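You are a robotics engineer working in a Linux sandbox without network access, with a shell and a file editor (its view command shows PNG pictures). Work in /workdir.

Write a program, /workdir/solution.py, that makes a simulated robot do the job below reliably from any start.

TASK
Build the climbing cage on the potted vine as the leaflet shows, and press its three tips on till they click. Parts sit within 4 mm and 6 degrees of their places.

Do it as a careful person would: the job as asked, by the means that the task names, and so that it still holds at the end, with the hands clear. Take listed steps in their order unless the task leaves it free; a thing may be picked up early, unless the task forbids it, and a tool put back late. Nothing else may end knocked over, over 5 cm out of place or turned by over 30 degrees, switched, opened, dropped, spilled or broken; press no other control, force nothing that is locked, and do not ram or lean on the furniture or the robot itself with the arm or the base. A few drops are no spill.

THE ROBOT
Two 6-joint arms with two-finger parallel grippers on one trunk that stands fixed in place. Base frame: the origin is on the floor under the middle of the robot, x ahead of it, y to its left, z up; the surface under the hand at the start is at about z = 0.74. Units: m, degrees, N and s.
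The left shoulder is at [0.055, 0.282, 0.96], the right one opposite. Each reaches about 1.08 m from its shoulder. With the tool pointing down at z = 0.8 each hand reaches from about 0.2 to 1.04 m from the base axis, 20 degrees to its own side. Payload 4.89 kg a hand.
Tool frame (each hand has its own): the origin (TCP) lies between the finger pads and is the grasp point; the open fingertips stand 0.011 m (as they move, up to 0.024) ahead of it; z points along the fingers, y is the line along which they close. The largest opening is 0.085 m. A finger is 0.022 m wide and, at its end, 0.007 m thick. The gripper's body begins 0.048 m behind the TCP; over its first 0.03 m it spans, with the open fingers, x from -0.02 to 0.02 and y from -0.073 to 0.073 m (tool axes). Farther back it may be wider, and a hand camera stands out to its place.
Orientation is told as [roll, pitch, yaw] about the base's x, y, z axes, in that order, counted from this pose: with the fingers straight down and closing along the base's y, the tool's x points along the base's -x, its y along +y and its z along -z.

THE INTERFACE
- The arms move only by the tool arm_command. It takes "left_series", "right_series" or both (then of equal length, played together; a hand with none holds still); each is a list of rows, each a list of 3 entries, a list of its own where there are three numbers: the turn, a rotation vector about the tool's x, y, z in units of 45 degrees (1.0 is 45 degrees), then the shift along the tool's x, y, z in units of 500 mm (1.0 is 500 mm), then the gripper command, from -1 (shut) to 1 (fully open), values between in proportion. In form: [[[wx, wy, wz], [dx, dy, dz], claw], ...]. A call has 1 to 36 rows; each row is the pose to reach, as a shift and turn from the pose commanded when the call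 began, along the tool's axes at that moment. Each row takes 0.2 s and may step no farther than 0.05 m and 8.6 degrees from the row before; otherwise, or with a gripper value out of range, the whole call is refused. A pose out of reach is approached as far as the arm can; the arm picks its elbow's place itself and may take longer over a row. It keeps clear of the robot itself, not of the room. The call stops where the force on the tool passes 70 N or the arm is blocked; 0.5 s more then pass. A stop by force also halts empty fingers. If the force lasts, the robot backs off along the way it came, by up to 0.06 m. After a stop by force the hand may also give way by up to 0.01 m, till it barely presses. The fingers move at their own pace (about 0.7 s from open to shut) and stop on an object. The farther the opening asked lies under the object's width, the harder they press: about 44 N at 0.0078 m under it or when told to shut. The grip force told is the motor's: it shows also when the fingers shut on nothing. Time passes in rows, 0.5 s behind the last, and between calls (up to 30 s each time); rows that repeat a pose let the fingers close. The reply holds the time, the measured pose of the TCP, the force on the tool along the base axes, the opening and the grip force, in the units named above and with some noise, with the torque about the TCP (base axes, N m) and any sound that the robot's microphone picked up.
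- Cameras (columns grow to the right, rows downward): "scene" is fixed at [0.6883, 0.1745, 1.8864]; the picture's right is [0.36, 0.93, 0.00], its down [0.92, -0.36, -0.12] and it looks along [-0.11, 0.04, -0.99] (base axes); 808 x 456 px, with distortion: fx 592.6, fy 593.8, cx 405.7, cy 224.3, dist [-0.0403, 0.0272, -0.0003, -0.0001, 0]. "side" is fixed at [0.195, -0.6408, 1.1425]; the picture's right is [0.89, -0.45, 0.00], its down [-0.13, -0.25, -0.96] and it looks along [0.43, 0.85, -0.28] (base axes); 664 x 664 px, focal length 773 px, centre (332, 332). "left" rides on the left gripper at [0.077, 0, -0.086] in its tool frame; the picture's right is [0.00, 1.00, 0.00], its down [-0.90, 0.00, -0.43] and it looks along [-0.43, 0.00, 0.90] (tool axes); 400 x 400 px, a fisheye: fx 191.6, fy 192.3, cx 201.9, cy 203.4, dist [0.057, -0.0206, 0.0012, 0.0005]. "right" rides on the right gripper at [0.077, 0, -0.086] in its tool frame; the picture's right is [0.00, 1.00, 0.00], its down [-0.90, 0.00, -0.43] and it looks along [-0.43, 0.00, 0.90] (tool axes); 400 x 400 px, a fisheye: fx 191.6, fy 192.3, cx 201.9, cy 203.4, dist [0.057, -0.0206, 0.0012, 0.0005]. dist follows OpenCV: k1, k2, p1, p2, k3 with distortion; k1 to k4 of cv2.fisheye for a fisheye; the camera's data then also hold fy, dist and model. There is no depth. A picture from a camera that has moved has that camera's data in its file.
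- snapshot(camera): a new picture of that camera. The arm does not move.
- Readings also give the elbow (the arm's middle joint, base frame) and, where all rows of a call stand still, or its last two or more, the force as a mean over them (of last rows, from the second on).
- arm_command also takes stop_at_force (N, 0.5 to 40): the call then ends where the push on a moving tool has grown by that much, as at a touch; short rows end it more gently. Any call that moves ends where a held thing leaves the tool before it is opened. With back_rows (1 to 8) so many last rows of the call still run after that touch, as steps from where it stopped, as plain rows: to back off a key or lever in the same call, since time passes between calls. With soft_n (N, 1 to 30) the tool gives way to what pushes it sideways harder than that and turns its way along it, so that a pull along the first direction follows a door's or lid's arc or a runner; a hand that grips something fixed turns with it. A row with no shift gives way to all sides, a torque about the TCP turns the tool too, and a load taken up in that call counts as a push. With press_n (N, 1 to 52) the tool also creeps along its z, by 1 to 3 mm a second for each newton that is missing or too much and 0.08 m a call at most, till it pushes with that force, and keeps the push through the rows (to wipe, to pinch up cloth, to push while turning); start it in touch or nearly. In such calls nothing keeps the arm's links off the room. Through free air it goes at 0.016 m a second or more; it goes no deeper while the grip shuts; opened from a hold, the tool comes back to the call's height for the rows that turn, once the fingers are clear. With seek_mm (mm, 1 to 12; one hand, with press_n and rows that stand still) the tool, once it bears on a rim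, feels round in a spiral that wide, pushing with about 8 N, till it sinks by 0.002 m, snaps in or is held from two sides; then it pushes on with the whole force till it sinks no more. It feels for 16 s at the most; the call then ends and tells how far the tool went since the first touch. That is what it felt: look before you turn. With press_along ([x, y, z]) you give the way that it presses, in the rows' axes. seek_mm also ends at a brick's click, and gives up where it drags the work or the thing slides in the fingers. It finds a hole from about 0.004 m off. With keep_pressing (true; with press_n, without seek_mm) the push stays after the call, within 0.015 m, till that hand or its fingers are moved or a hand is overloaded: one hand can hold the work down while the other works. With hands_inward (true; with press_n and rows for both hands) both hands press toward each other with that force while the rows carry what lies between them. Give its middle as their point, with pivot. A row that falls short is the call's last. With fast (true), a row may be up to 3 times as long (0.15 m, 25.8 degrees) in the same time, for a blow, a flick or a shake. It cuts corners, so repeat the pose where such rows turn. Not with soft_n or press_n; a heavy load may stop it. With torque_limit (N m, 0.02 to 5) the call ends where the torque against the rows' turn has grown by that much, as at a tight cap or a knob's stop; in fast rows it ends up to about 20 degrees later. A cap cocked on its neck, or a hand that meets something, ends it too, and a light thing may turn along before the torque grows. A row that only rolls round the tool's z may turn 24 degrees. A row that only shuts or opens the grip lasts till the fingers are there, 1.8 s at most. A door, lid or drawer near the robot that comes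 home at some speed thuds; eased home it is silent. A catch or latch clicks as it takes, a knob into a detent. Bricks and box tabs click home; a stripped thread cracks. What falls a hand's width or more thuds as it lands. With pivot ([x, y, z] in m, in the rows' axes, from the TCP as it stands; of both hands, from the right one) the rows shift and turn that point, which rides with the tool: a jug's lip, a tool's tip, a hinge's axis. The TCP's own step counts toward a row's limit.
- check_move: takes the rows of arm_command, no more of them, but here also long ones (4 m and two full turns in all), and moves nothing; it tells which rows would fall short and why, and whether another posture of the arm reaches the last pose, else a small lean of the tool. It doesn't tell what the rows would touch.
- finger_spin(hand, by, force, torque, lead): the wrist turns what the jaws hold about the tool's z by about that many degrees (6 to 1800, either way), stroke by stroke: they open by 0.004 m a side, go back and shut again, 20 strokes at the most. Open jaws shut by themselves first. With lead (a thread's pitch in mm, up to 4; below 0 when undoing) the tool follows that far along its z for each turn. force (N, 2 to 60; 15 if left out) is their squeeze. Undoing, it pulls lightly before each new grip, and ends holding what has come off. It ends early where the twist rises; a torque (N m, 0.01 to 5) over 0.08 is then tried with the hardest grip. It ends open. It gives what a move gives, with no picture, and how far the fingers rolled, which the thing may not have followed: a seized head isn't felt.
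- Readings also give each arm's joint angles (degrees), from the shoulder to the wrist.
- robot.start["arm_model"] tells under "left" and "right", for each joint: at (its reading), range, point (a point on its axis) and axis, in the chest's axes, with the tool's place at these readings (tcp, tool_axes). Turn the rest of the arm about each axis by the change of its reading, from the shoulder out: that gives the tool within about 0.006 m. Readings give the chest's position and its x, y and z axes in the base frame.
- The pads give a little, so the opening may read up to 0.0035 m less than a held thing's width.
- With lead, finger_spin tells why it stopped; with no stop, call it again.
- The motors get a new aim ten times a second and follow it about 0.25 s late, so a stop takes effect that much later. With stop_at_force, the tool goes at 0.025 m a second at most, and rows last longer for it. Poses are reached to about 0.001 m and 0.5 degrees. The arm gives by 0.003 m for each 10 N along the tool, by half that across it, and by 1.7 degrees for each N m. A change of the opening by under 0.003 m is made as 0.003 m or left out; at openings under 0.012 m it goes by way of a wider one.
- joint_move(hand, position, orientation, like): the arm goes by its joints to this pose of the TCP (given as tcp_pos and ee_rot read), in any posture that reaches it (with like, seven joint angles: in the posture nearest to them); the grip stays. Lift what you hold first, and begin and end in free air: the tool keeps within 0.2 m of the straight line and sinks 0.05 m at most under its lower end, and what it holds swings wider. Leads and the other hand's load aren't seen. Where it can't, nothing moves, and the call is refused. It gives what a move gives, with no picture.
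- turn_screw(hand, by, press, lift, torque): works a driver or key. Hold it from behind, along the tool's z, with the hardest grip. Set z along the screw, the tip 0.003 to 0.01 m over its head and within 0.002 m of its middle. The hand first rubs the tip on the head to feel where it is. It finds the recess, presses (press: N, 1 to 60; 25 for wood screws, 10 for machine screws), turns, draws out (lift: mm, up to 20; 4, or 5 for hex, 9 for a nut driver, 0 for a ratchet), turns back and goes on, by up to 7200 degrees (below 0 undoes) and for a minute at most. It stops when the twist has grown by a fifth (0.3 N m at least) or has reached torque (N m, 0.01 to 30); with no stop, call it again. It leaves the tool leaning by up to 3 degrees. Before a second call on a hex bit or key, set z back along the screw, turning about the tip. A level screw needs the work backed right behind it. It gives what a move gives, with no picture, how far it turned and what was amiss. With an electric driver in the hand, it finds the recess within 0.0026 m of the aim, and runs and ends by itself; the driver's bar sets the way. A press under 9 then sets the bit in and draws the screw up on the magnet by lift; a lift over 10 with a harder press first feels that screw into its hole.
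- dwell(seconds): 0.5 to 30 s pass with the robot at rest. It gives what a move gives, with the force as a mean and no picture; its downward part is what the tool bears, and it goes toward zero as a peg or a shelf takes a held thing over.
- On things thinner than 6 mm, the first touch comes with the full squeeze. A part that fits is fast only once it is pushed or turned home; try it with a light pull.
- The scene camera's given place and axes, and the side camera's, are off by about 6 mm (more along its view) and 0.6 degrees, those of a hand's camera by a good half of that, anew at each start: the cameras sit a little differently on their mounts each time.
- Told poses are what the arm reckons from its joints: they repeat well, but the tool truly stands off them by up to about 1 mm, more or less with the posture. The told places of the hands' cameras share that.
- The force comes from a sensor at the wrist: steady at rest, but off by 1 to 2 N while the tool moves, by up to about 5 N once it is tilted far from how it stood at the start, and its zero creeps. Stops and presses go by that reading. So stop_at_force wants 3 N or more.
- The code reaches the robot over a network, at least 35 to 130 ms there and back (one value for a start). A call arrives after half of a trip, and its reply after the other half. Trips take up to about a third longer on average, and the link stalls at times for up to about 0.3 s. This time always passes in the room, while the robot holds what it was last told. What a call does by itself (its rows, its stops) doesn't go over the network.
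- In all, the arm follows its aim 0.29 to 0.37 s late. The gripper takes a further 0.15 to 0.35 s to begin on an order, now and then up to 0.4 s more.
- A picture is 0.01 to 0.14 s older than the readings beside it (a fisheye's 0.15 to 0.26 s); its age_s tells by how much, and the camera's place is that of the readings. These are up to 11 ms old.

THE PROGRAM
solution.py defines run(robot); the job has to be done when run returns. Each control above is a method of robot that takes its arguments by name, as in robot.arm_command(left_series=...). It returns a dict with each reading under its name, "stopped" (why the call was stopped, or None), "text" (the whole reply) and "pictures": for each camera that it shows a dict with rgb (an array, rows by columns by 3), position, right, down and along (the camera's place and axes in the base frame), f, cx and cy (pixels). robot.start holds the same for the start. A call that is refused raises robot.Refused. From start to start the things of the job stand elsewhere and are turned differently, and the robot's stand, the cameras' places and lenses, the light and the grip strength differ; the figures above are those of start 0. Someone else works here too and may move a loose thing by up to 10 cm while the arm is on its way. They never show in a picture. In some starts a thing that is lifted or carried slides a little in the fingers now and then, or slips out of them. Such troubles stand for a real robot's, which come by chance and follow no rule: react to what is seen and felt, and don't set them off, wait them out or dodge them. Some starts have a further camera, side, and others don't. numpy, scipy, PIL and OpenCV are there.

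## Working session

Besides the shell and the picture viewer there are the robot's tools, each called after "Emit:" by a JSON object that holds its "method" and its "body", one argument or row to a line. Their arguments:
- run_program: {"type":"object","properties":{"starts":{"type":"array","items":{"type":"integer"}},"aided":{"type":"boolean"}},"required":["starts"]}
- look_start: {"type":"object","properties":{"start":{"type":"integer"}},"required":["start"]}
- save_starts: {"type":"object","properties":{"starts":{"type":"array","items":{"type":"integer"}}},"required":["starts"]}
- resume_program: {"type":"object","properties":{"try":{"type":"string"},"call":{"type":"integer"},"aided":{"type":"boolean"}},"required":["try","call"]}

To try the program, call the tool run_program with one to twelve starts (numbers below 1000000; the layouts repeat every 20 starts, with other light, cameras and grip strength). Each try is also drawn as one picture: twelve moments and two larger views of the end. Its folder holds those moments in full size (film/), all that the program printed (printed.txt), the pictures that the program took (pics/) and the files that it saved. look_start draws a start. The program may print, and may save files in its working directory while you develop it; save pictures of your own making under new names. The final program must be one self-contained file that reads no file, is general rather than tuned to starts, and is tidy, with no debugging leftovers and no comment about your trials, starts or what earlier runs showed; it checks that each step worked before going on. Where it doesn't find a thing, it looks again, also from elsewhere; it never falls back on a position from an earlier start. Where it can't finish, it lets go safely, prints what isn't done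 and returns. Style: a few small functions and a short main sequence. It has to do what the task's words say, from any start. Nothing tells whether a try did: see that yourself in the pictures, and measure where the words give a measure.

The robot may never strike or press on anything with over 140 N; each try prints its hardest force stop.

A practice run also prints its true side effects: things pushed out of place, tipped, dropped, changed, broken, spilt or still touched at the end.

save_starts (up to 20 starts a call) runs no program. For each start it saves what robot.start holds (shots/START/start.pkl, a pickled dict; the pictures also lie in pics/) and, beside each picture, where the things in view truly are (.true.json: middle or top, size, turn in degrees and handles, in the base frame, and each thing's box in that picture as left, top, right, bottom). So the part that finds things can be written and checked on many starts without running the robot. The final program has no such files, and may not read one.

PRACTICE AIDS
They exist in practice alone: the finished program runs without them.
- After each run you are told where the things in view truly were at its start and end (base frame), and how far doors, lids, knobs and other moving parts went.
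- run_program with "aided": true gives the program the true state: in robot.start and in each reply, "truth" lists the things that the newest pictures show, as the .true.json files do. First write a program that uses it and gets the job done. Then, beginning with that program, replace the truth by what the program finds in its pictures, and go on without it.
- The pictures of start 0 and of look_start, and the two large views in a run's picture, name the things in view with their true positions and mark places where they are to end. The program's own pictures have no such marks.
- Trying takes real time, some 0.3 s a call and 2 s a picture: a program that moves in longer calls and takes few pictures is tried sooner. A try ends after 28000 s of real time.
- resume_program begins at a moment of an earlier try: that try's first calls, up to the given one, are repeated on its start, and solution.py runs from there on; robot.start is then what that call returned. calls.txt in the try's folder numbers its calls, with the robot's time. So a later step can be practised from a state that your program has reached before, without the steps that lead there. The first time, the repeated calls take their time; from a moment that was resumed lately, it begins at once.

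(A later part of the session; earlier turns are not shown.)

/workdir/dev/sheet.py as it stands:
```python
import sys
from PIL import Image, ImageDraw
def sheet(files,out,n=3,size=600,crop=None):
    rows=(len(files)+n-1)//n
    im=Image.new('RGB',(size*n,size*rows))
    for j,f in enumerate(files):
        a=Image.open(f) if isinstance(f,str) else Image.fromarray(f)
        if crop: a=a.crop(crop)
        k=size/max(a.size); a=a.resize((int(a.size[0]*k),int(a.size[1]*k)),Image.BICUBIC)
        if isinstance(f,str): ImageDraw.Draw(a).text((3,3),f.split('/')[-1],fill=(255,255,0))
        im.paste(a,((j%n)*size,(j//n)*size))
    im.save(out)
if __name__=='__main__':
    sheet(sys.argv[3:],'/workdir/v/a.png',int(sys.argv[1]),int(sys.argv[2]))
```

Emit:
{"method": "run_program", "body": {
  "starts": [43,44,55,47,48,49,50,52,61,53,56,59],
  "aided": true
}}

```text
start 43: the program ran to its end; ended at 921 s after 588 calls; force stops 0; side effects: none; picture: runs/017_start43/film.png
truly, at the start (base frame, m): potted vine middle [0.616, 0.251, 0.825], turned -40.0 degrees; long stake middle [0.748, 0.092, 0.813], turned -90.0 degrees; long stake middle [0.748, 0.03, 0.813], turned -90.0 degrees; long stake middle [0.748, -0.032, 0.813], turned -90.0 degrees; cage hoop middle [0.67, 0.652, 0.755], turned 114.0 degrees; short stake middle [0.69, 0.092, 0.795], turned -90.0 degrees; short stake middle [0.69, 0.03, 0.795], turned -90.0 degrees; short stake middle [0.69, -0.032, 0.795], turned -90.0 degrees; cage hoop middle [0.66, 0.462, 0.755], turned -55.0 degrees; stake tip middle [0.718, -0.086, 0.75], turned 86.0 degrees; stake tip middle [0.785, 0.001, 0.753], turned 96.0 degrees; stake tip middle [0.651, -0.034, 0.759], turned -105.0 degrees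; hoop board middle [0.659, 0.577, 0.744], turned -82.0 degrees; stake board middle [0.69, 0.03, 0.753], turned -90.0 degrees; tea towel middle [0.906, -0.132, 0.763], its own corners [[0.916, 0.006, 0.741], [0.837, -0.139, 0.741], [0.978, -0.24, 0.741], [0.984, -0.1, 0.752]], 23% lying open
truly, at the end (base frame, m): potted vine middle [0.616, 0.251, 0.825], turned -40.0 degrees; long stake middle [0.561, 0.26, 0.894], turned 8.0 degrees; long stake middle [0.635, 0.199, 0.894], turned -9.0 degrees; long stake middle [0.651, 0.293, 0.894], turned -42.0 degrees; cage hoop middle [0.618, 0.253, 1.013], turned 50.0 degrees; short stake middle [0.561, 0.259, 0.988], turned -19.0 degrees; short stake middle [0.635, 0.199, 0.988], turned -62.0 degrees; short stake middle [0.651, 0.293, 0.988], turned -58.0 degrees; cage hoop middle [0.616, 0.248, 0.936], turned -70.0 degrees; stake tip middle [0.651, 0.293, 1.033], turned -124.0 degrees; stake tip middle [0.561, 0.259, 1.033], turned 179.0 degrees; stake tip middle [0.635, 0.199, 1.033], turned 138.0 degrees; hoop board middle [0.659, 0.577, 0.744], turned -82.0 degrees
The cage is built and its tips are pressed on.
troubles [] heard ['snap', 'snap', 'snap'] mounted 11 cpu 78

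start 44: the program ran to its end; ended at 1107 s after 730 calls; force stops 0; side effects: none; picture: runs/017_start44/film.png
truly, at the start (base frame, m): potted vine middle [0.482, 0.174, 0.825], turned 146.0 degrees; long stake middle [0.648, -0.008, 0.813], turned -90.0 degrees; long stake middle [0.648, -0.07, 0.813], turned -90.0 degrees; long stake middle [0.648, -0.132, 0.813], turned -90.0 degrees; cage hoop middle [0.572, 0.599, 0.755], turned -3.0 degrees; short stake middle [0.59, -0.008, 0.795], turned -90.0 degrees; short stake middle [0.59, -0.07, 0.795], turned -90.0 degrees; short stake middle [0.59, -0.132, 0.795], turned -90.0 degrees; cage hoop middle [0.563, 0.443, 0.755], turned -3.0 degrees; stake tip middle [0.619, 0.039, 0.752], turned -171.0 degrees; stake tip middle [0.526, -0.035, 0.759], turned -170.0 degrees; stake tip middle [0.693, 0.023, 0.75], turned 10.0 degrees; stake board middle [0.59, -0.07, 0.753], turned -90.0 degrees; hoop board middle [0.569, 0.521, 0.744], turned -93.0 degrees; cage leaflet middle [0.848, 0.5, 0.873], turned -94.0 degrees; tea towel middle [0.806, -0.232, 0.763], its own corners [[0.816, -0.094, 0.741], [0.737, -0.239, 0.741], [0.878, -0.34, 0.741], [0.884, -0.2, 0.752]], 23% lying open
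truly, at the end (base frame, m): potted vine middle [0.482, 0.174, 0.825], turned 146.0 degrees; long stake middle [0.451, 0.128, 0.894], turned -36.0 degrees; long stake middle [0.458, 0.224, 0.894], turned -8.0 degrees; long stake middle [0.537, 0.171, 0.894], turned -93.0 degrees; cage hoop middle [0.48, 0.171, 1.013], turned -124.0 degrees; short stake middle [0.451, 0.127, 0.988], turned -48.0 degrees; short stake middle [0.457, 0.223, 0.988], turned -11.0 degrees; short stake middle [0.537, 0.171, 0.988], turned -58.0 degrees; cage hoop middle [0.486, 0.174, 0.936], turned -4.0 degrees; stake tip middle [0.451, 0.127, 1.033], turned 150.0 degrees; stake tip middle [0.537, 0.171, 1.033], turned -48.0 degrees; stake tip middle [0.457, 0.223, 1.033], turned 93.0 degrees; hoop board middle [0.569, 0.521, 0.744], turned -93.0 degrees
Setback: the tip slipped out.
The cage is built and its tips are pressed on.
troubles ['#447', '#447'] heard ['snap', 'snap', 'snap'] mounted 11 cpu 96

start 55: the program ran to its end; ended at 983 s after 649 calls; force stops 0; side effects: none; picture: runs/017_start55/film.png
truly, at the start (base frame, m): potted vine middle [0.482, 0.077, 0.825], turned -3.0 degrees; long stake middle [0.66, -0.12, 0.813], turned -94.0 degrees; long stake middle [0.655, -0.181, 0.813], turned -94.0 degrees; long stake middle [0.651, -0.243, 0.813], turned -94.0 degrees; cage hoop middle [0.536, 0.52, 0.753], turned 120.0 degrees; short stake middle [0.602, -0.115, 0.795], turned -94.0 degrees; short stake middle [0.598, -0.177, 0.795], turned -94.0 degrees; short stake middle [0.593, -0.239, 0.795], turned -94.0 degrees; cage hoop middle [0.522, 0.303, 0.755], turned -68.0 degrees; stake tip middle [0.544, -0.111, 0.763], turned -94.0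 degrees; stake tip middle [0.535, -0.197, 0.759], turned -174.0 degrees; stake tip middle [0.516, -0.237, 0.759], turned -20.0 degrees; stake board middle [0.598, -0.177, 0.753], turned -94.0 degrees; yellow t-shirt middle [0.808, -0.026, 0.772], its own corners (two of the hem, then the upper outer ends) [[0.729, -0.03, 0.741], [0.801, -0.022, 0.741], [0.857, -0.124, 0.741], [0.753, 0.051, 0.741]], the middle of its top edge [0.892, -0.048, 0.745], 20% lying open; tea towel middle [0.806, -0.332, 0.763], its own corners [[0.816, -0.194, 0.741], [0.737, -0.339, 0.741], [0.878, -0.44, 0.741], [0.884, -0.3, 0.752]], 23% lying open; hoop board middle [0.582, 0.368, 0.744], turned -92.0 degrees
truly, at the end (base frame, m): potted vine middle [0.482, 0.077, 0.825], turned -3.0 degrees; long stake middle [0.433, 0.052, 0.894], turned -82.0 degrees; long stake middle [0.528, 0.047, 0.894], turned -68.0 degrees; long stake middle [0.485, 0.132, 0.894], turned -55.0 degrees; cage hoop middle [0.486, 0.075, 1.013], turned -33.0 degrees; short stake middle [0.433, 0.052, 0.988], turned -34.0 degrees; short stake middle [0.528, 0.048, 0.988], turned -49.0 degrees; short stake middle [0.484, 0.131, 0.988], turned -31.0 degrees; cage hoop middle [0.478, 0.075, 0.936], turned -153.0 degrees; stake tip middle [0.433, 0.052, 1.033], turned -18.0 degrees; stake tip middle [0.528, 0.047, 1.033], turned 151.0 degrees; stake tip middle [0.484, 0.131, 1.033], turned -163.0 degrees; hoop board middle [0.582, 0.368, 0.744], turned -92.0 degrees; stake board middle [0.598, -0.177, 0.753], turned -94.0 degrees
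Setback: the tip is not where it was.
The cage is built and its tips are pressed on.
troubles ['#536'] heard ['snap', 'snap', 'snap'] mounted 11 cpu 102

start 47: the program ran to its end; ended at 1136 s after 763 calls; force stops 0; side effects: none; picture: runs/017_start47/film.png
truly, at the start (base frame, m): potted vine middle [0.54, 0.203, 0.825], turned 11.0 degrees; long stake middle [0.71, -0.002, 0.813], turned -87.0 degrees; long stake middle [0.713, -0.064, 0.813], turned -87.0 degrees; long stake middle [0.715, -0.126, 0.813], turned -87.0 degrees; cage hoop middle [0.625, 0.6, 0.755], turned 138.0 degrees; short stake middle [0.652, -0.005, 0.795], turned -87.0 degrees; short stake middle [0.655, -0.067, 0.795], turned -87.0 degrees; short stake middle [0.658, -0.129, 0.795], turned -87.0 degrees; cage hoop middle [0.644, 0.406, 0.755], turned 4.0 degrees; stake tip middle [0.701, 0.054, 0.75], turned -81.0 degrees; stake tip middle [0.554, 0.024, 0.75], turned 177.0 degrees; stake tip middle [0.575, -0.046, 0.759], turned 121.0 degrees; stake board middle [0.655, -0.067, 0.753], turned -87.0 degrees; hoop board middle [0.644, 0.474, 0.744], turned -92.0 degrees; tea towel middle [0.856, -0.232, 0.763], its own corners [[0.866, -0.094, 0.741], [0.787, -0.239, 0.741], [0.928, -0.34, 0.741], [0.934, -0.2, 0.752]], 23% lying open
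truly, at the end (base frame, m): potted vine middle [0.54, 0.202, 0.825], turned 9.0 degrees; long stake middle [0.497, 0.167, 0.894], turned -51.0 degrees; long stake middle [0.591, 0.182, 0.894], turned -59.0 degrees; long stake middle [0.531, 0.256, 0.894], turned -19.0 degrees; cage hoop middle [0.539, 0.206, 1.013], turned 98.0 degrees; short stake middle [0.591, 0.182, 0.988], turned -44.0 degrees; short stake middle [0.531, 0.256, 0.988], turned -31.0 degrees; short stake middle [0.497, 0.168, 0.988], turned -62.0 degrees; cage hoop middle [0.544, 0.2, 0.936], turned -21.0 degrees; stake tip middle [0.497, 0.168, 1.033], turned -93.0 degrees; stake tip middle [0.591, 0.182, 1.033], turned -176.0 degrees; stake tip middle [0.531, 0.256, 1.033], turned 135.0 degrees; hoop board middle [0.644, 0.474, 0.744], turned -92.0 degrees
Setback: the short stake slipped out.
Setback: the hoop slipped out.
The cage is built and its tips are pressed on.
troubles ['#272', '#272', '#493', '#493'] heard ['thud', 'thud', 'snap', 'snap', 'snap'] mounted 11 cpu 104

start 48: the program ran to its end; ended at 931 s after 571 calls; force stops 0; side effects: none; picture: runs/017_start48/film.png
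truly, at the start (base frame, m): potted vine middle [0.579, 0.227, 0.825], turned 160.0 degrees; long stake middle [0.648, 0.042, 0.813], turned -90.0 degrees; long stake middle [0.648, -0.02, 0.813], turned -90.0 degrees; long stake middle [0.648, -0.082, 0.813], turned -90.0 degrees; cage hoop middle [0.589, 0.631, 0.755], turned -120.0 degrees; short stake middle [0.59, 0.042, 0.795], turned -90.0 degrees; short stake middle [0.59, -0.02, 0.795], turned -90.0 degrees; short stake middle [0.59, -0.082, 0.795], turned -90.0 degrees; cage hoop middle [0.576, 0.428, 0.755], turned -179.0 degrees; stake tip middle [0.46, 0.029, 0.75], turned -138.0 degrees; stake tip middle [0.532, -0.02, 0.763], turned -90.0 degrees; stake tip middle [0.48, -0.099, 0.75], turned 168.0 degrees; stake board middle [0.59, -0.02, 0.753], turned -90.0 degrees; rack rail middle [0.805, 0.125, 1.386], turned -90.0 degrees; tea towel middle [0.806, -0.182, 0.763], its own corners [[0.816, -0.043, 0.741], [0.737, -0.189, 0.741], [0.878, -0.289, 0.741], [0.884, -0.15, 0.752]], 23% lying open; cage leaflet middle [0.826, 0.465, 0.873], turned -92.0 degrees
truly, at the end (base frame, m): potted vine middle [0.579, 0.227, 0.825], turned 160.0 degrees; long stake middle [0.56, 0.175, 0.894], turned -21.0 degrees; long stake middle [0.544, 0.269, 0.894], turned -67.0 degrees; long stake middle [0.633, 0.237, 0.894], turned -80.0 degrees; cage hoop middle [0.576, 0.23, 1.013], turned 130.0 degrees; short stake middle [0.56, 0.175, 0.988], turned -46.0 degrees; short stake middle [0.544, 0.269, 0.988], turned -20.0 degrees; short stake middle [0.632, 0.237, 0.988], turned -55.0 degrees; cage hoop middle [0.577, 0.229, 0.936], turned 130.0 degrees; stake tip middle [0.56, 0.175, 1.033], turned 59.0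 degrees; stake tip middle [0.543, 0.269, 1.033], turned -66.0 degrees; stake tip middle [0.632, 0.237, 1.033], turned -102.0 degrees; hoop board middle [0.597, 0.494, 0.744], turned -88.0 degrees
The cage is built and its tips are pressed on.
troubles [] heard ['snap', 'snap', 'snap'] mounted 11 cpu 75

start 49: the program ran to its end; ended at 818 s after 537 calls; force stops 0; side effects: none; picture: runs/017_start49/film.png
truly, at the start (base frame, m): potted vine middle [0.551, 0.208, 0.825], turned -50.0 degrees; long stake middle [0.648, 0.042, 0.813], turned -90.0 degrees; long stake middle [0.648, -0.02, 0.813], turned -90.0 degrees; long stake middle [0.648, -0.082, 0.813], turned -90.0 degrees; cage hoop middle [0.578, 0.567, 0.755], turned 63.0 degrees; short stake middle [0.59, 0.042, 0.795], turned -90.0 degrees; short stake middle [0.59, -0.02, 0.795], turned -90.0 degrees; short stake middle [0.59, -0.082, 0.795], turned -90.0 degrees; cage hoop middle [0.534, 0.401, 0.755], turned -11.0 degrees; stake tip middle [0.522, 0.053, 0.759], turned 10.0 degrees; stake tip middle [0.527, -0.054, 0.759], turned 104.0 degrees; stake tip middle [0.54, -0.15, 0.75], turned 54.0 degrees; cage leaflet middle [0.854, 0.518, 0.873], turned -92.0 degrees; stake board middle [0.59, -0.02, 0.753], turned -90.0 degrees; tea towel middle [0.806, -0.182, 0.763], its own corners [[0.816, -0.044, 0.741], [0.737, -0.189, 0.741], [0.878, -0.29, 0.741], [0.884, -0.15, 0.752]], 23% lying open; hoop board middle [0.593, 0.502, 0.744], turned -95.0 degrees
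truly, at the end (base frame, m): potted vine middle [0.551, 0.208, 0.825], turned -50.0 degrees; long stake middle [0.561, 0.155, 0.894], turned 7.0 degrees; long stake middle [0.499, 0.226, 0.894], turned -3.0 degrees; long stake middle [0.593, 0.244, 0.894], turned -63.0 degrees; cage hoop middle [0.554, 0.211, 1.013], turned 41.0 degrees; short stake middle [0.562, 0.155, 0.988], turned -60.0 degrees; short stake middle [0.499, 0.226, 0.988], turned -35.0 degrees; short stake middle [0.592, 0.244, 0.988], turned -47.0 degrees; cage hoop middle [0.554, 0.21, 0.936], turned 40.0 degrees; stake tip middle [0.562, 0.155, 1.033], turned 159.0 degrees; stake tip middle [0.499, 0.225, 1.033], turned -179.0 degrees; stake tip middle [0.592, 0.244, 1.033], turned 37.0 degrees; hoop board middle [0.593, 0.502, 0.744], turned -95.0 degrees
The cage is built and its tips are pressed on.
troubles [] heard ['snap', 'snap', 'snap'] mounted 11 cpu 64

start 50: the program ran to its end; ended at 856 s after 566 calls; force stops 0; side effects: none; picture: runs/017_start50/film.png
truly, at the start (base frame, m): potted vine middle [0.608, 0.122, 0.825], turned 3.0 degrees; long stake middle [0.658, -0.065, 0.813], turned -94.0 degrees; long stake middle [0.654, -0.127, 0.813], turned -94.0 degrees; long stake middle [0.65, -0.189, 0.813], turned -94.0 degrees; cage hoop middle [0.597, 0.496, 0.755], turned 177.0 degrees; short stake middle [0.6, -0.061, 0.795], turned -94.0 degrees; short stake middle [0.596, -0.123, 0.795], turned -94.0 degrees; short stake middle [0.592, -0.185, 0.795], turned -94.0 degrees; cage hoop middle [0.526, 0.314, 0.755], turned 109.0 degrees; stake tip middle [0.525, -0.033, 0.759], turned 34.0 degrees; stake tip middle [0.557, -0.081, 0.759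], turned -156.0 degrees; stake tip middle [0.468, -0.098, 0.75], turned -36.0 degrees; cage leaflet middle [0.828, 0.435, 0.873], turned -83.0 degrees; hoop board middle [0.575, 0.395, 0.744], turned -97.0 degrees; tea towel middle [0.806, -0.282, 0.763], its own corners [[0.816, -0.143, 0.741], [0.737, -0.289, 0.741], [0.878, -0.389, 0.741], [0.884, -0.25, 0.752]], 23% lying open; stake board middle [0.596, -0.123, 0.753], turned -94.0 degrees
truly, at the end (base frame, m): potted vine middle [0.608, 0.122, 0.825], turned 2.0 degrees; long stake middle [0.562, 0.092, 0.894], turned -61.0 degrees; long stake middle [0.657, 0.096, 0.894], turned -62.0 degrees; long stake middle [0.606, 0.176, 0.894], turned -28.0 degrees; cage hoop middle [0.605, 0.12, 1.013], turned -147.0 degrees; short stake middle [0.563, 0.092, 0.988], turned -32.0 degrees; short stake middle [0.657, 0.096, 0.988], turned -46.0 degrees; short stake middle [0.605, 0.176, 0.988], turned -17.0 degrees; cage hoop middle [0.605, 0.118, 0.936], turned -147.0 degrees; stake tip middle [0.563, 0.092, 1.033], turned -179.0 degrees; stake tip middle [0.657, 0.096, 1.033], turned 149.0 degrees; stake tip middle [0.605, 0.176, 1.033], turned -6.0 degrees; hoop board middle [0.575, 0.395, 0.744], turned -97.0 degrees; stake board middle [0.596, -0.122, 0.753], turned -94.0 degrees
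The cage is built and its tips are pressed on.
troubles [] heard ['snap', 'snap', 'snap'] mounted 11 cpu 68

start 52: the program ran to its end; ended at 901 s after 576 calls; force stops 0; side effects: none; picture: runs/017_start52/film.png
truly, at the start (base frame, m): potted vine middle [0.57, 0.218, 0.825], turned 21.0 degrees; long stake middle [0.688, 0.052, 0.813], turned -86.0 degrees; long stake middle [0.692, -0.01, 0.813], turned -86.0 degrees; long stake middle [0.696, -0.072, 0.813], turned -86.0 degrees; cage hoop middle [0.657, 0.633, 0.755], turned -78.0 degrees; short stake middle [0.63, 0.048, 0.795], turned -86.0 degrees; short stake middle [0.634, -0.014, 0.795], turned -86.0 degrees; short stake middle [0.638, -0.076, 0.795], turned -86.0 degrees; cage hoop middle [0.585, 0.438, 0.755], turned 8.0 degrees; stake tip middle [0.582, -0.122, 0.753], turned 7.0 degrees; stake tip middle [0.558, 0.09, 0.75], turned -99.0 degrees; stake tip middle [0.561, -0.019, 0.759], turned -118.0 degrees; hoop board middle [0.623, 0.511, 0.744], turned -89.0 degrees; stake board middle [0.634, -0.014, 0.753], turned -86.0 degrees; tea towel middle [0.856, -0.182, 0.763], its own corners [[0.866, -0.044, 0.741], [0.787, -0.189, 0.741], [0.928, -0.29, 0.741], [0.934, -0.15, 0.752]], 23% lying open
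truly, at the end (base frame, m): potted vine middle [0.57, 0.218, 0.825], turned 21.0 degrees; long stake middle [0.534, 0.176, 0.894], turned -36.0 degrees; long stake middle [0.624, 0.209, 0.894], turned -79.0 degrees; long stake middle [0.55, 0.27, 0.894], turned -20.0 degrees; cage hoop middle [0.567, 0.216, 1.013], turned -130.0 degrees; short stake middle [0.534, 0.176, 0.988], turned -39.0 degrees; short stake middle [0.623, 0.209, 0.988], turned -52.0 degrees; short stake middle [0.55, 0.269, 0.988], turned -27.0 degrees; cage hoop middle [0.573, 0.218, 0.936], turned -10.0 degrees; stake tip middle [0.55, 0.269, 1.033], turned 150.0 degrees; stake tip middle [0.534, 0.176, 1.033], turned -138.0 degrees; stake tip middle [0.623, 0.209, 1.033], turned 151.0 degrees; hoop board middle [0.623, 0.511, 0.744], turned -89.0 degrees
The cage is built and its tips are pressed on.
troubles [] heard ['snap', 'snap', 'snap'] mounted 11 cpu 71

start 61: the program ran to its end; ended at 896 s after 582 calls; force stops 0; side effects: none; picture: runs/017_start61/film.png
truly, at the start (base frame, m): potted vine middle [0.59, 0.17, 0.825], turned -133.0 degrees; long stake middle [0.648, -0.008, 0.813], turned -90.0 degrees; long stake middle [0.648, -0.07, 0.813], turned -90.0 degrees; long stake middle [0.648, -0.132, 0.813], turned -90.0 degrees; cage hoop middle [0.556, 0.623, 0.755], turned 150.0 degrees; short stake middle [0.59, -0.008, 0.795], turned -90.0 degrees; short stake middle [0.59, -0.07, 0.795], turned -90.0 degrees; short stake middle [0.59, -0.132, 0.795], turned -90.0 degrees; cage hoop middle [0.551, 0.363, 0.755], turned -178.0 degrees; stake tip middle [0.498, 0.01, 0.757], turned 97.0 degrees; stake tip middle [0.548, -0.049, 0.759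], turned -56.0 degrees; stake tip middle [0.596, 0.05, 0.75], turned -72.0 degrees; tea towel middle [0.806, -0.232, 0.763], its own corners [[0.816, -0.094, 0.741], [0.737, -0.239, 0.741], [0.878, -0.34, 0.741], [0.884, -0.2, 0.752]], 23% lying open; stake board middle [0.59, -0.07, 0.753], turned -90.0 degrees; rack rail middle [0.805, 0.075, 1.386], turned -90.0 degrees; name plate middle [0.775, 0.39, 1.41], turned -90.0 degrees
truly, at the end (base frame, m): potted vine middle [0.59, 0.17, 0.825], turned -133.0 degrees; long stake middle [0.537, 0.154, 0.894], turned -72.0 degrees; long stake middle [0.631, 0.133, 0.894], turned -41.0 degrees; long stake middle [0.602, 0.224, 0.894], turned -30.0 degrees; cage hoop middle [0.587, 0.17, 1.013], turned -163.0 degrees; short stake middle [0.537, 0.154, 0.988], turned -36.0 degrees; short stake middle [0.631, 0.134, 0.988], turned -60.0 degrees; short stake middle [0.602, 0.223, 0.988], turned -33.0 degrees; cage hoop middle [0.587, 0.169, 0.936], turned -163.0 degrees; stake tip middle [0.631, 0.134, 1.033], turned 148.0 degrees; stake tip middle [0.602, 0.223, 1.033], turned 164.0 degrees; stake tip middle [0.537, 0.154, 1.033], turned -72.0 degrees; hoop board middle [0.573, 0.472, 0.744], turned -91.0 degrees
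truly, parts that move: brown carton left top flap turns from 90 (shut) to 0 (open) degrees: 0 at the start, 0 to 0 on the way, 0 at the end; brown carton front top flap turns from 90 (shut) to 0 (open) degrees: 0 at the start, 0 to 0 on the way, 0 at the end; brown carton left wall turns from 90 (shut) to 0 (open) degrees: 2 at the start, 2 to 2 on the way, 2 at the end
The cage is built and its tips are pressed on.
troubles [] heard ['snap', 'snap', 'snap'] mounted 11 cpu 71

start 53: the program ran to its end; ended at 887 s after 586 calls; force stops 0; side effects: none; picture: runs/017_start53/film.png
truly, at the start (base frame, m): potted vine middle [0.532, 0.131, 0.825], turned 173.0 degrees; long stake middle [0.69, -0.045, 0.813], turned -85.0 degrees; long stake middle [0.696, -0.107, 0.813], turned -85.0 degrees; long stake middle [0.701, -0.169, 0.813], turned -85.0 degrees; cage hoop middle [0.649, 0.544, 0.755], turned 128.0 degrees; short stake middle [0.632, -0.05, 0.795], turned -85.0 degrees; short stake middle [0.638, -0.112, 0.795], turned -85.0 degrees; short stake middle [0.643, -0.174, 0.795], turned -85.0 degrees; cage hoop middle [0.671, 0.382, 0.755], turned -89.0 degrees; stake tip middle [0.529, -0.17, 0.75], turned -153.0 degrees; stake tip middle [0.599, -0.06, 0.759], turned -69.0 degrees; stake tip middle [0.592, -0.164, 0.759], turned -75.0 degrees; stake board middle [0.638, -0.112, 0.753], turned -85.0 degrees; tea towel middle [0.856, -0.282, 0.763], its own corners [[0.866, -0.144, 0.741], [0.787, -0.289, 0.741], [0.928, -0.39, 0.741], [0.934, -0.25, 0.752]], 23% lying open; rack rail middle [0.855, 0.025, 1.386], turned -90.0 degrees; name plate middle [0.825, 0.34, 1.41], turned -90.0 degrees
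truly, at the end (base frame, m): potted vine middle [0.532, 0.131, 0.825], turned 173.0 degrees; long stake middle [0.525, 0.075, 0.894], turned -1.0 degrees; long stake middle [0.488, 0.164, 0.894], turned -15.0 degrees; long stake middle [0.583, 0.153, 0.894], turned -79.0 degrees; cage hoop middle [0.529, 0.132, 1.013], turned 143.0 degrees; short stake middle [0.525, 0.075, 0.988], turned -53.0 degrees; short stake middle [0.489, 0.163, 0.988], turned -24.0 degrees; short stake middle [0.583, 0.152, 0.988], turned -53.0 degrees; cage hoop middle [0.532, 0.126, 0.936], turned -97.0 degrees; stake tip middle [0.583, 0.152, 1.033], turned -51.0 degrees; stake tip middle [0.525, 0.075, 1.033], turned 166.0 degrees; stake tip middle [0.489, 0.163, 1.033], turned -178.0 degrees; hoop board middle [0.635, 0.459, 0.744], turned -90.0 degrees
The cage is built and its tips are pressed on.
troubles [] heard ['snap', 'snap', 'snap'] mounted 11 cpu 72

start 56: the program ran to its end; ended at 1141 s after 773 calls; force stops 0; side effects: none; picture: runs/017_start56/film.png
truly, at the start (base frame, m): potted vine middle [0.5, 0.152, 0.825], turned 13.0 degrees; long stake middle [0.648, -0.008, 0.813], turned -90.0 degrees; long stake middle [0.648, -0.07, 0.813], turned -90.0 degrees; long stake middle [0.648, -0.132, 0.813], turned -90.0 degrees; cage hoop middle [0.55, 0.612, 0.755], turned 174.0 degrees; short stake middle [0.59, -0.008, 0.795], turned -90.0 degrees; short stake middle [0.59, -0.07, 0.795], turned -90.0 degrees; short stake middle [0.59, -0.132, 0.795], turned -90.0 degrees; cage hoop middle [0.58, 0.379, 0.755], turned -52.0 degrees; stake tip middle [0.535, -0.035, 0.759], turned -8.0 degrees; stake tip middle [0.557, -0.098, 0.759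], turned 96.0 degrees; stake tip middle [0.489, -0.125, 0.75], turned -170.0 degrees; tea towel middle [0.806, -0.232, 0.763], its own corners [[0.816, -0.094, 0.741], [0.737, -0.239, 0.741], [0.878, -0.34, 0.741], [0.884, -0.2, 0.752]], 23% lying open; stake board middle [0.59, -0.07, 0.753], turned -90.0 degrees; yellow t-shirt middle [0.808, 0.074, 0.772], its own corners (two of the hem, then the upper outer ends) [[0.729, 0.07, 0.741], [0.801, 0.078, 0.741], [0.857, -0.024, 0.741], [0.753, 0.151, 0.741]], the middle of its top edge [0.892, 0.052, 0.745], 20% lying open; hoop board middle [0.58, 0.495, 0.744], turned -91.0 degrees
truly, at the end (base frame, m): potted vine middle [0.5, 0.152, 0.825], turned 13.0 degrees; long stake middle [0.459, 0.115, 0.894], turned -48.0 degrees; long stake middle [0.552, 0.137, 0.894], turned -50.0 degrees; long stake middle [0.488, 0.206, 0.894], turned -2.0 degrees; cage hoop middle [0.498, 0.157, 1.013], turned 102.0 degrees; short stake middle [0.458, 0.115, 0.988], turned -42.0 degrees; short stake middle [0.551, 0.137, 0.988], turned -55.0 degrees; short stake middle [0.488, 0.206, 0.988], turned -19.0 degrees; cage hoop middle [0.497, 0.149, 0.936], turned -137.0 degrees; stake tip middle [0.458, 0.115, 1.033], turned 153.0 degrees; stake tip middle [0.551, 0.137, 1.033], turned 136.0 degrees; stake tip middle [0.488, 0.206, 1.033], turned 115.0 degrees; hoop board middle [0.58, 0.495, 0.744], turned -91.0 degrees
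Setback: the hoop slipped out.
Setback: the hoop slipped out.
The cage is built and its tips are pressed on.
troubles ['#307', '#444', '#524', '#524'] heard ['snap', 'snap', 'snap'] mounted 11 cpu 112

start 59: the program ran to its end; ended at 917 s after 585 calls; force stops 0; side effects: none; picture: runs/017_start59/film.png
truly, at the start (base frame, m): potted vine middle [0.622, 0.113, 0.825], turned -4.0 degrees; long stake middle [0.748, -0.058, 0.813], turned -90.0 degrees; long stake middle [0.748, -0.12, 0.813], turned -90.0 degrees; long stake middle [0.748, -0.182, 0.813], turned -90.0 degrees; cage hoop middle [0.645, 0.53, 0.755], turned 103.0 degrees; short stake middle [0.69, -0.058, 0.795], turned -90.0 degrees; short stake middle [0.69, -0.12, 0.795], turned -90.0 degrees; short stake middle [0.69, -0.182, 0.795], turned -90.0 degrees; cage hoop middle [0.633, 0.316, 0.755], turned -154.0 degrees; stake tip middle [0.795, -0.103, 0.75], turned -66.0 degrees; stake tip middle [0.655, -0.14, 0.759], turned -172.0 degrees; stake tip middle [0.636, -0.048, 0.759], turned 116.0 degrees; stake board middle [0.69, -0.12, 0.753], turned -90.0 degrees; tea towel middle [0.906, -0.282, 0.763], its own corners [[0.916, -0.143, 0.741], [0.837, -0.289, 0.741], [0.978, -0.389, 0.741], [0.984, -0.25, 0.752]], 23% lying open; hoop board middle [0.681, 0.407, 0.744], turned -91.0 degrees
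truly, at the end (base frame, m): potted vine middle [0.622, 0.112, 0.825], turned -4.0 degrees; long stake middle [0.572, 0.089, 0.894], turned -70.0 degrees; long stake middle [0.668, 0.082, 0.894], turned -59.0 degrees; long stake middle [0.625, 0.168, 0.894], turned -20.0 degrees; cage hoop middle [0.621, 0.116, 1.013], turned 86.0 degrees; short stake middle [0.571, 0.089, 0.988], turned -29.0 degrees; short stake middle [0.668, 0.081, 0.988], turned -48.0 degrees; short stake middle [0.625, 0.167, 0.988], turned -33.0 degrees; cage hoop middle [0.619, 0.111, 0.936], turned -155.0 degrees; stake tip middle [0.668, 0.081, 1.033], turned 114.0 degrees; stake tip middle [0.625, 0.167, 1.033], turned 179.0 degrees; stake tip middle [0.571, 0.089, 1.033], turned 163.0 degrees; hoop board middle [0.681, 0.407, 0.744], turned -91.0 degrees
The cage is built and its tips are pressed on.
troubles [] heard ['snap', 'snap', 'snap'] mounted 11 cpu 73
```

```bash
cd /workdir; for s in 44 47 56 55; do echo "=== $s"; grep -n -B7 -A1 'TROUBLE' runs/017_start$s/log.txt | cut -c1-230; done
```

```text
=== 44
301-  t668.1 #442 r n9 {'stop_at_force': 6} at [411.2 -87.7 766.3] err [ 0.4 -0.1  0. ] F[ 2.9 -2.1 -0.2] gap 31.6 j6 -6 
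302-  t669.8 #443 r n1  at [411.2 -87.7 766.3] err [0. 0. 0.] F[ 2.9 -2.1 -0.3] gap 20.8 j6 -6 
303-== mount #443 right
304-  t672.0 #444 r n7  at [411.2 -87.8 791. ] err [ 0.  -0.1 -0.3] F[ 2.7 -2.3 -1.1] gap 20.8 j6 -6 
305-  t673.3 #445 r n3  at [411.  -87.8 815.7] err [-0.2  0.  -0.3] F[ 2.7 -2.4 -0.8] gap 20.8 j6 -6 
306-== try_on #445 right
307-  t674.7 #447 r n29  at [420.  -69.7 857.3] err [-108.6 -226.  -232.8] F[ 2.1 -2.  -0.6] gap 0.0 j6 -8 |stopped in row 4 (right hand): the held thing left the tool; the commanded pose is now the measured one
308:!! TROUBLE try_on the right hand did not get there: stopped in row 4 (right hand): the held thing left the tool; the commanded pose is now the measured one
309:!! TROUBLE mount the tip slipped out
310-== build #447
=== 47
173-  t395.1 #268 r n1  at [ 653.1 -130.9  799.7] err [ 0.   0.1 -0.1] F[0.3 0.8 1.6] gap 15.5 j6 -15 
174-== mount #268 right
175-  t397.2 #269 r n7  at [ 653.1 -130.8  824.4] err [ 0.   0.1 -0.3] F[ 0.2 -0.1  0.6] gap 15.5 j6 -15 
176-  t398.5 #270 r n3  at [ 653.2 -131.   850. ] err [ 0.1 -0.2  0.6] F[0.1 0.8 0.9] gap 15.5 j6 -15 
177-== try_on #270 right
178-  ** heard thud call 272
179-  t403.5 #272 r n35  at [ 597.1   45.6 1000.6] err [  66.7 -204.5  -35.7] F[0.1 0.1 1.4] gap 0.0 j6 -28 |stopped in row 21 (right hand): the held thing left the tool; the commanded pose is now the measured one
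180:!! TROUBLE try_on the right hand did not get there: stopped in row 21 (right hand): the held thing left the tool; the commanded pose is now the measured one
181:!! TROUBLE mount the short stake slipped out
182-== build #272
--
330-  t711.7 #489 l n1  at [639.3 651.7 775.6] err [ 0.   0.  -0.1] F[0.2 0.2 0.3] gap 8.4 j6 -46 
331-== mount #489 left
332-  t713.8 #490 l n7  at [639.4 652.  800.7] err [0.1 0.3 0.1] F[ 0.4  0.2 -0.3] gap 8.4 j6 -46 
333-  t715.1 #491 l n3  at [639.1 651.7 825.1] err [-0.3 -0.3 -0.6] F[ 0.1  0.4 -0.7] gap 8.4 j6 -46 
334-== try_on #491 left
335-  ** heard thud call 493
336-  t717.2 #493 l n36  at [630.  588.4 906.7] err [  48.2  351.8 -182.8] F[ 0.   0.  -0.2] gap 0.0 j6 -47 |stopped in row 7 (left hand): the held thing left the tool; the commanded pose is now the measured one
337:!! TROUBLE try_on the left hand did not get there: stopped in row 7 (left hand): the held thing left the tool; the commanded pose is now the measured one
338:!! TROUBLE mount the hoop slipped out
339-== build #493
=== 56
191-  t429.8 #295 r n1  at [ 487.3  202.8 1015.5] err [-0.8 -0.4  0. ] F[ 1.   1.1 -0.1] gap 15.1 j6 -49 
192- fit#42 [71, 72] [499.3 152.3 739.8] 0.44/75 0.87/142 0.78/94 0.62/73 0.90/666 | short stake* [21.6  0.  44.8] lean 150.0/180 m0.95/92 moved [ 0.  -0.  -1.4] 1.9deg
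193-  t432.5 #299 r n1  at [ 488.6  202.1 1014.6] err [0.5 0.3 0.5] F[ 1.9  1.2 -0.2] gap 15.1 j6 -48 
194- fit#43 [73, 74] [499.3 152.2 739.8] 0.42/68 0.88/150 0.86/92 0.64/74 0.91/673 | short stake* [21.5  0.  46.5] lean 151.9/180 m0.96/100 moved [-0.  -0.   1.7] 1.9deg
195-  t435.1 #303 r n1  at [ 488.   202.4 1015.5] err [-0.1 -0.3 -0.2] F[ 1.   1.4 -0.2] gap 15.1 j6 -48 
196- fit#44 [75, 76] [499.4 152.4 739.8] 0.40/66 0.85/135 0.83/96 0.65/72 0.91/691 | short stake* [21.8 -0.1 45.4] lean 149.9/180 m0.97/100 moved [ 0.3 -0.1 -1.1] 2.0deg
197-  t437.8 #307 r n1  at [ 487.8  202.2 1015.7] err [-0.3  0.   0.8] F[ 1.2  1.5 -0.5] gap 15.1 j6 -48 
198:!! TROUBLE try_on the short stake won't line up
199-  t439.9 #308 r n7  at [ 487.8  202.3 1039.6] err [ 0.   0.1 -1.1] F[ 0.4  1.1 -0.5] gap 15.1 j6 -48 
--
288-  t643.4 #438 l n11  at [531.4 662.  825.8] err [-0.  -0.1  0.5] F[0.3 0.7 0.1] gap 18.7 j6 -17 
289- fit#64 [106] hoop [554.  611.4 749.6] lean 0.3/36 m0.95/423 moved [ 0.2 -0.2  0.2] 0.1deg
290-  t646.3 #441 l n4  at [531.7 662.1 795.1] err [ 0.4  0.1 -0.2] F[-0.1  0.9  0.3] gap 18.7 j6 -18 
291-  t648.6 #442 l n8 {'stop_at_force': 6} at [531.3 661.8 775.4] err [ 0.  -0.1  0.1] F[0.2 0.5 0.4] gap 18.7 j6 -18 
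292-  t650.0 #443 l n1  at [531.3 661.8 775.4] err [0. 0. 0.] F[0.2 0.3 0.3] gap 8.4 j6 -18 
293-== mount #443 left
294-  t651.9 #444 l n7  at [531.1 661.4 800.3] err [-0.2 -0.4 -0.1] F[-0.1  0.6 -0.4] gap 0.0 j6 -18 |stopped in row 7 (left hand): the held thing left the tool; the commanded pose is now the measured one
295:!! TROUBLE mount the hoop slipped out
296-== build #444
--
339-  t752.6 #519 l n8 {'stop_at_force': 6} at [530.2 662.4 775.5] err [-0.6 -0.3  0.2] F[-0.1  1.   0.7] gap 19.9 j6 -18 
340-  t754.0 #520 l n1  at [530.2 662.3 775.5] err [ 0.  -0.1  0. ] F[-0.6  0.7  1.1] gap 8.4 j6 -18 
341-== mount #520 left
342-  t756.1 #521 l n7  at [530.5 662.3 799.9] err [ 0.3  0.  -0.6] F[-0.2  1.  -0.4] gap 8.4 j6 -18 
343-  t757.5 #522 l n3  at [530.  662.5 825. ] err [-0.5  0.2  0.1] F[ 0.1  0.6 -0.2] gap 8.4 j6 -18 
344-== try_on #522 left
345-  t760.6 #524 l n38  at [533.3 548.1 951.4] err [  -6.2  357.6 -137.9] F[-0.3  1.1  0. ] gap 0.0 j6 -24 |stopped in row 12 (left hand): the held thing left the tool; the commanded pose is now the measured one
346:!! TROUBLE try_on the left hand did not get there: stopped in row 12 (left hand): the held thing left the tool; the commanded pose is now the measured one
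347:!! TROUBLE mount the hoop slipped out
348-== build #524
=== 55
361-  t796.0 #524 r n15  at [ 555.6 -135.9  856.5] err [0.8 0.4 0.1] F[ 0.2 -0.6 -1. ] gap 20.1 j6 88 
362- find#68 tip [114, 115, 116, 117]  [ 543.1 -110.4  749. ] lean 1.3/86 m1.00/303
363-  t806.6 #529 r n29  at [536.1 -82.6 856.5] err [-0.1  0.2  0.1] F[ 0.7  0.1 -0.1] gap 20.1 j6 -89 
364- find#69 tip [114, 115, 116, 117, 118]  [ 543.2 -110.1  769.3] lean 179.1/125 m1.00/378
365-== take #531 right tip [ 543.2 -110.1  769.3] lean 179.1/125 m1.00/483
366-  t818.8 #534 r n26  at [492.9 -96.5 810.9] err [ 0.4  0.3 -0.4] F[-0.1  0.7 -1.3] gap 32.0 j6 42 
367- fit#70 [119] tip [ 544.1 -110.   772.2] lean 179.5/-67 m0.65/55 moved [0.9 0.1 2.9] 1.4deg
368:!! TROUBLE take the tip is not where it was
369-== build #536
```

View /workdir/runs/017_start56/film.png

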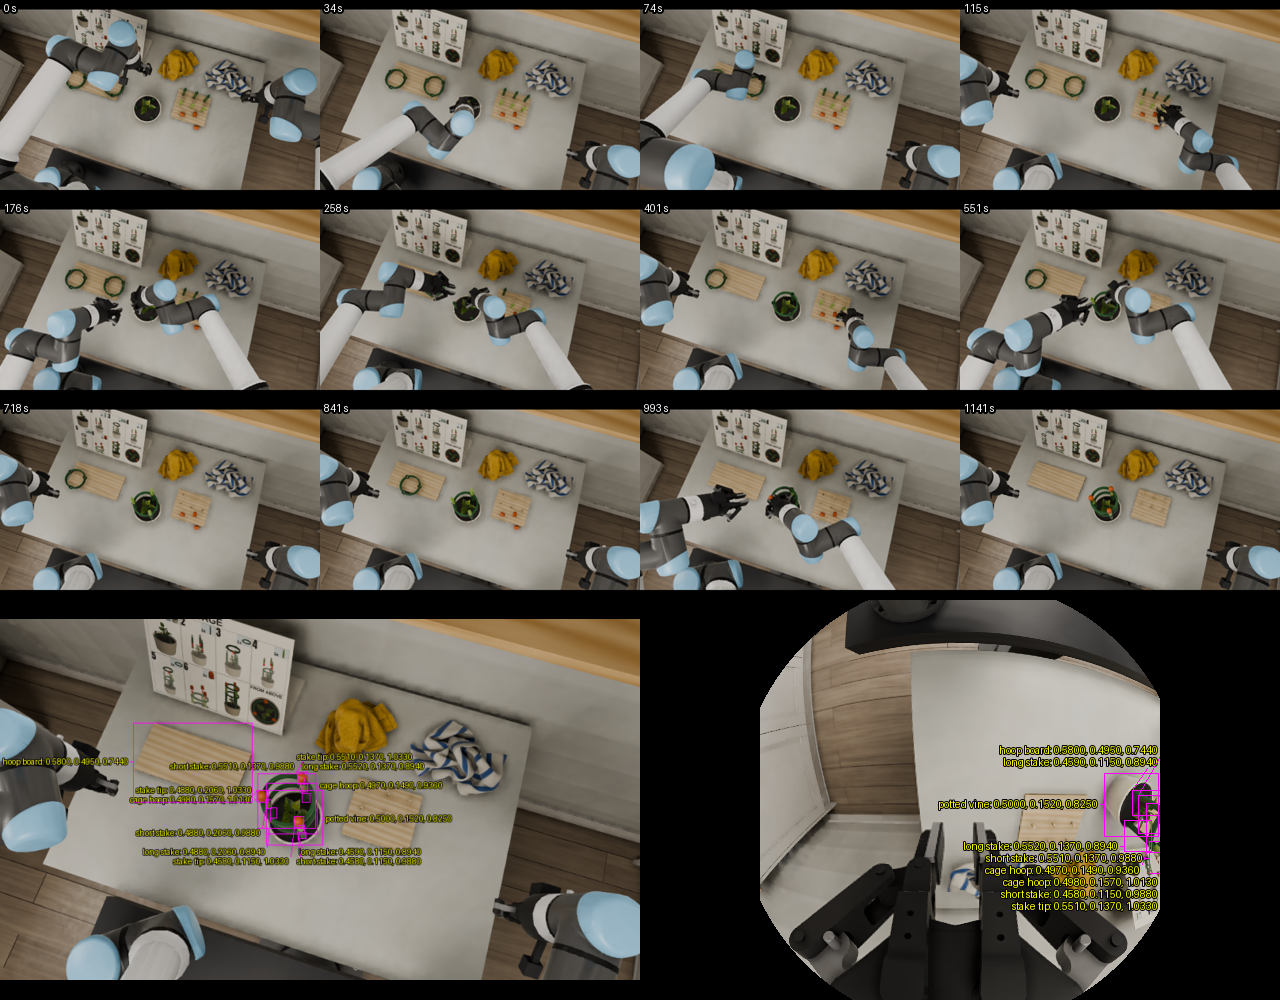

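```bash
cd /workdir; sed -n 350,400p runs/017_start55/log.txt | grep -v '^  t' | cut -c1-200; cat dev/rv.py; python3 dev/rv.py 017_55 68 69
```

```text
 fit#65 [112, 113] [481.2  77.3 740. ] 0.46/59 0.76/103 0.91/92 0.79/107 0.87/418 0.85/73 0.86/102 0.84/141 0.89/576 0.91/101 | tip [ 527.3   47.2 1019.3] lean 0.6/-143 m0.97/129 moved [-0.3 -0.1  9.9
== fetch #508 tip
== inspect #508 right tip [ 543.1 -110.4  749.6] lean 0.4/46 m1.00/483
 find#66 tip [114, 115]  [ 543.3 -109.8  769.6] lean 178.6/-177 m1.00/159
 find#67 tip [114, 115, 116]  [ 543.3 -109.9  769.9] lean 177.6/-175 m1.00/230
 find#68 tip [114, 115, 116, 117]  [ 543.1 -110.4  749. ] lean 1.3/86 m1.00/303
 find#69 tip [114, 115, 116, 117, 118]  [ 543.2 -110.1  769.3] lean 179.1/125 m1.00/378
== take #531 right tip [ 543.2 -110.1  769.3] lean 179.1/125 m1.00/483
 fit#70 [119] tip [ 544.1 -110.   772.2] lean 179.5/-67 m0.65/55 moved [0.9 0.1 2.9] 1.4deg
!! TROUBLE take the tip is not where it was
== build #536
== locate_pot #538
 fit#71 [120, 121, 122, 123] [481.5  76.6 740. ] 0.48/101 0.88/141 0.76/114 0.64/63 0.88/813 0.84/106 0.86/122 0.74/110 0.93/1203 0.96/266 | tip [ 527.6   46.8 1019.2] lean 0.2/-20 m0.98/226 moved [-0
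 fit#72 [120, 121, 122, 123] [481.5  75.6 739.9] 0.49/100 0.89/144 0.74/108 0.62/60 0.88/812 0.83/107 0.87/130 0.72/116 0.92/1204 0.96/271 | tip [ 527.6   45.9 1019.2] lean 0.2/-11 m0.97/226 moved [-3
 fit#73 [120, 121, 122, 123] [472.4   5.5 740. ] 0.11/29 0.20/38 0.02/2 0.28/32 0.06/57 0.14/22 0.02/2 0.00/0 0.04/45 0.05/11 | tip [ 517.9  -25.4 1019. ] lean 0.0/55 m0.00/0 moved [1.7 3.  0. ] 0.0de
 fit#74 [120, 121, 122, 123] [506.3  81.6 739.9] 0.34/68 0.83/124 0.07/11 0.26/30 0.10/86 0.84/118 0.02/3 0.04/8 0.05/68 0.95/232 | tip [ 561.1   75.9 1019. ] lean 0.1/-55 m0.00/0 moved [-1.2 -2.4 -0.
 fit#75 [120, 121, 122, 123] [481.3  76.7 740. ] 0.48/100 0.89/141 0.76/111 0.63/62 0.88/813 0.85/105 0.86/129 0.74/110 0.92/1203 0.97/267 | tip [ 527.4   47.  1019.2] lean 0.2/-21 m0.99/231 moved [ 0
== check_pot #556 left
 fit#76 [124, 125, 126] [481.8  76.4 740.5] 0.71/111 0.76/70 0.87/52 0.77/84 0.90/814 0.86/102 0.84/131 0.71/140 0.90/1055 0.73/190 | tip [ 528.    46.5 1019.7] lean 0.2/-11 m0.99/120 moved [2.  1.8 0
 fit#77 [124, 125, 126] [482.5  75.8 740.5] 0.73/113 0.68/67 0.85/50 0.79/81 0.90/809 0.88/117 0.85/141 0.72/142 0.90/1050 0.73/188 | tip [ 528.8   45.9 1019.6] lean 0.1/1 m0.99/114 moved [-1.5 12.4  
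 fit#78 [124, 125, 126] [505.9  81.4 739.9] 0.39/73 0.64/90 0.08/5 0.22/19 0.12/97 0.86/119 0.03/4 0.02/3 0.05/53 0.79/207 | tip [ 560.4   74.2 1018.9] lean 0.0/-102 m0.00/0 moved [ 0.4 -5.1 -0.1] 0.0
 fit#79 [124, 125, 126] [476.8  51.9 739.4] 0.17/30 0.14/18 0.36/39 0.08/9 0.13/109 0.04/4 0.76/97 0.01/2 0.05/51 0.01/3 | tip [ 530.7   44.8 1018.1] lean 0.1/134 m0.74/113 moved [-0.5  5.2 -0.9] 0.1d
 fit#80 [124, 125, 126] [481.9  76.4 740.5] 0.72/112 0.76/74 0.89/55 0.75/77 0.90/813 0.86/102 0.83/134 0.72/147 0.90/1055 0.73/190 | tip [ 528.    46.5 1019.6] lean 0.2/-12 m0.99/118 moved [ 0.5 -0.5
== locate_parts #568
 find#81 tip [130, 131, 132]  [ 542.9 -109.8  749.3] lean 0.8/69 m1.00/161
== fetch #594 tip
import sys,glob,json,time,pickle,os; sys.path.insert(0,'/workdir/dev'); os.chdir('/workdir')
for f in sorted(glob.glob('/workdir/src/[a-z]_*.py')): exec(compile(open(f).read(),f,'exec'))
from sheet import sheet
np.set_printoptions(precision=2,suppress=True,linewidth=170)
KINDS={k.name:k for k in (LONG_STAKE,SHORT_STAKE,HOOP,TIP,POT)}
class RH: pass
def rundir(r): return sorted(glob.glob(f'runs/{r}'.replace('_','_start') if '_' in r else f'runs/{r}*'))[-1]
def raw(r,n): return pickle.load(open(f'{rundir(r)}/p{n:03d}.pkl','rb'))
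def npics(r): return len(glob.glob(f'{rundir(r)}/p[0-9]*.pkl'))
def rp(r,n,mounts=None):
    d=raw(r,n); hs={}
    for k,(tool,gap,load) in d['hands'].items(): h=hs[k]=RH(); h.name,h.tool,h.gap,h.load,h.mount=k,tool,gap,load,d['mount']
    hs['left'].other,hs['right'].other=hs['right'],hs['left']; h=hs[d['name']]
    if mounts and d['name'] in mounts: h.mount=mounts[d['name']]
    p=Picture(h,d['data']); p.raw=d['data']['rgb']; p.t=d['t']; p.truth=d['truth']; p.no=n
    p.tools={**p.tools,**{k:v.tool for k,v in hs.items()}}; return p
def mounts(r):
    m={}
    for f in fits(r): m.update(f['mounts'])
    return m
def fits(r): return pickle.load(open(f'{rundir(r)}/fits.pkl','rb'))
def mk(t): return Part(KINDS[t[0]],np.array(t[1]),t[2])
def draw(p,parts,z=3,crop=True,others=()):
    im=cv2.resize((255*(p.raw/255.)**.7).astype(np.uint8),None,fx=z,fy=z,interpolation=cv2.INTER_CUBIC); al=[]
    m=cv2.resize(p.open_view,None,fx=z,fy=z,interpolation=cv2.INTER_NEAREST); im[m==0,2]=np.maximum(im[m==0,2],90)
    p=p.among([*parts,*others])
    for part in parts:
        pts,px,out,_=outline(p,part)
        if not len(px): continue
        off,ok=edge_offsets(p,part.kind.colour,px,out,2)
        for uv,o,k in zip(px,off,ok):
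            a=(uv+.5)*z; al.append(a); cv2.circle(im,(int(a[0]),int(a[1])),1 if z>2 else 0,(255,255,255) if k and abs(o)<1 else (255,0,255),-1)
    if not crop or not al: return im
    al=np.array(al); c=(al.min(0)+al.max(0))/2; h=(np.ptp(al,axis=0).max()/2+10*z)
    return cv2.getRectSubPix(im,(int(2*h),int(2*h)),tuple(c))
def show(args,crop=True,size=500,ncol=3):
    ims=[]
    for no in args:
        if '_' in no or (len(no)==3 and no[0]=='0'): r=no; continue
        if no.startswith('p'): ims.append(draw(rp(r,int(no[1:])),[],crop=False)); continue
        f=fits(r)[int(no)]
        for n in f['pics']: ims.append(draw(rp(r,n,f['mounts']),[mk(t) for t in f['parts']],crop=crop,others=[mk(t) for t in f['others']]))
    sheet(ims,'v/a.png',min(ncol,len(ims)),size)
def state(r,call):
    st=pickle.load(open(f'{rundir(r)}/s{call:04d}.pkl','rb')); rob=RH(); rob.start=dict(st['start']); b=Bench(rob)
    for h in b.hands: put(h,h.rest)
    b.pot=mk(st['pot']); b.board=np.array(st['board']); b.loose=[mk(t) for t in st['loose']]; b.mounted=[(p,mk(t)) for p,t in st['mounted']]
    for h,(m,o,l) in zip(b.hands,st['hands']):
        h.mount=np.array(m); h.load=l and mk(l)
        if l: h.load.holder=h
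    return b
def put(h,T,gap=.02):
    h.link.reply.update({h.name+'_tcp_pos':T[:3,3].tolist(),h.name+'_ee_rot':Rotation.from_matrix(T[:3,:3]@TOOL_DOWN).as_euler('xyz',degrees=True).tolist(),h.name+'_finger_gap':gap})
if __name__=='__main__':
    a=sys.argv[1:]; show([x for x in a if x!='-f'],'-f' not in a,int(os.environ.get('S',500)),int(os.environ.get('N',3)))
```

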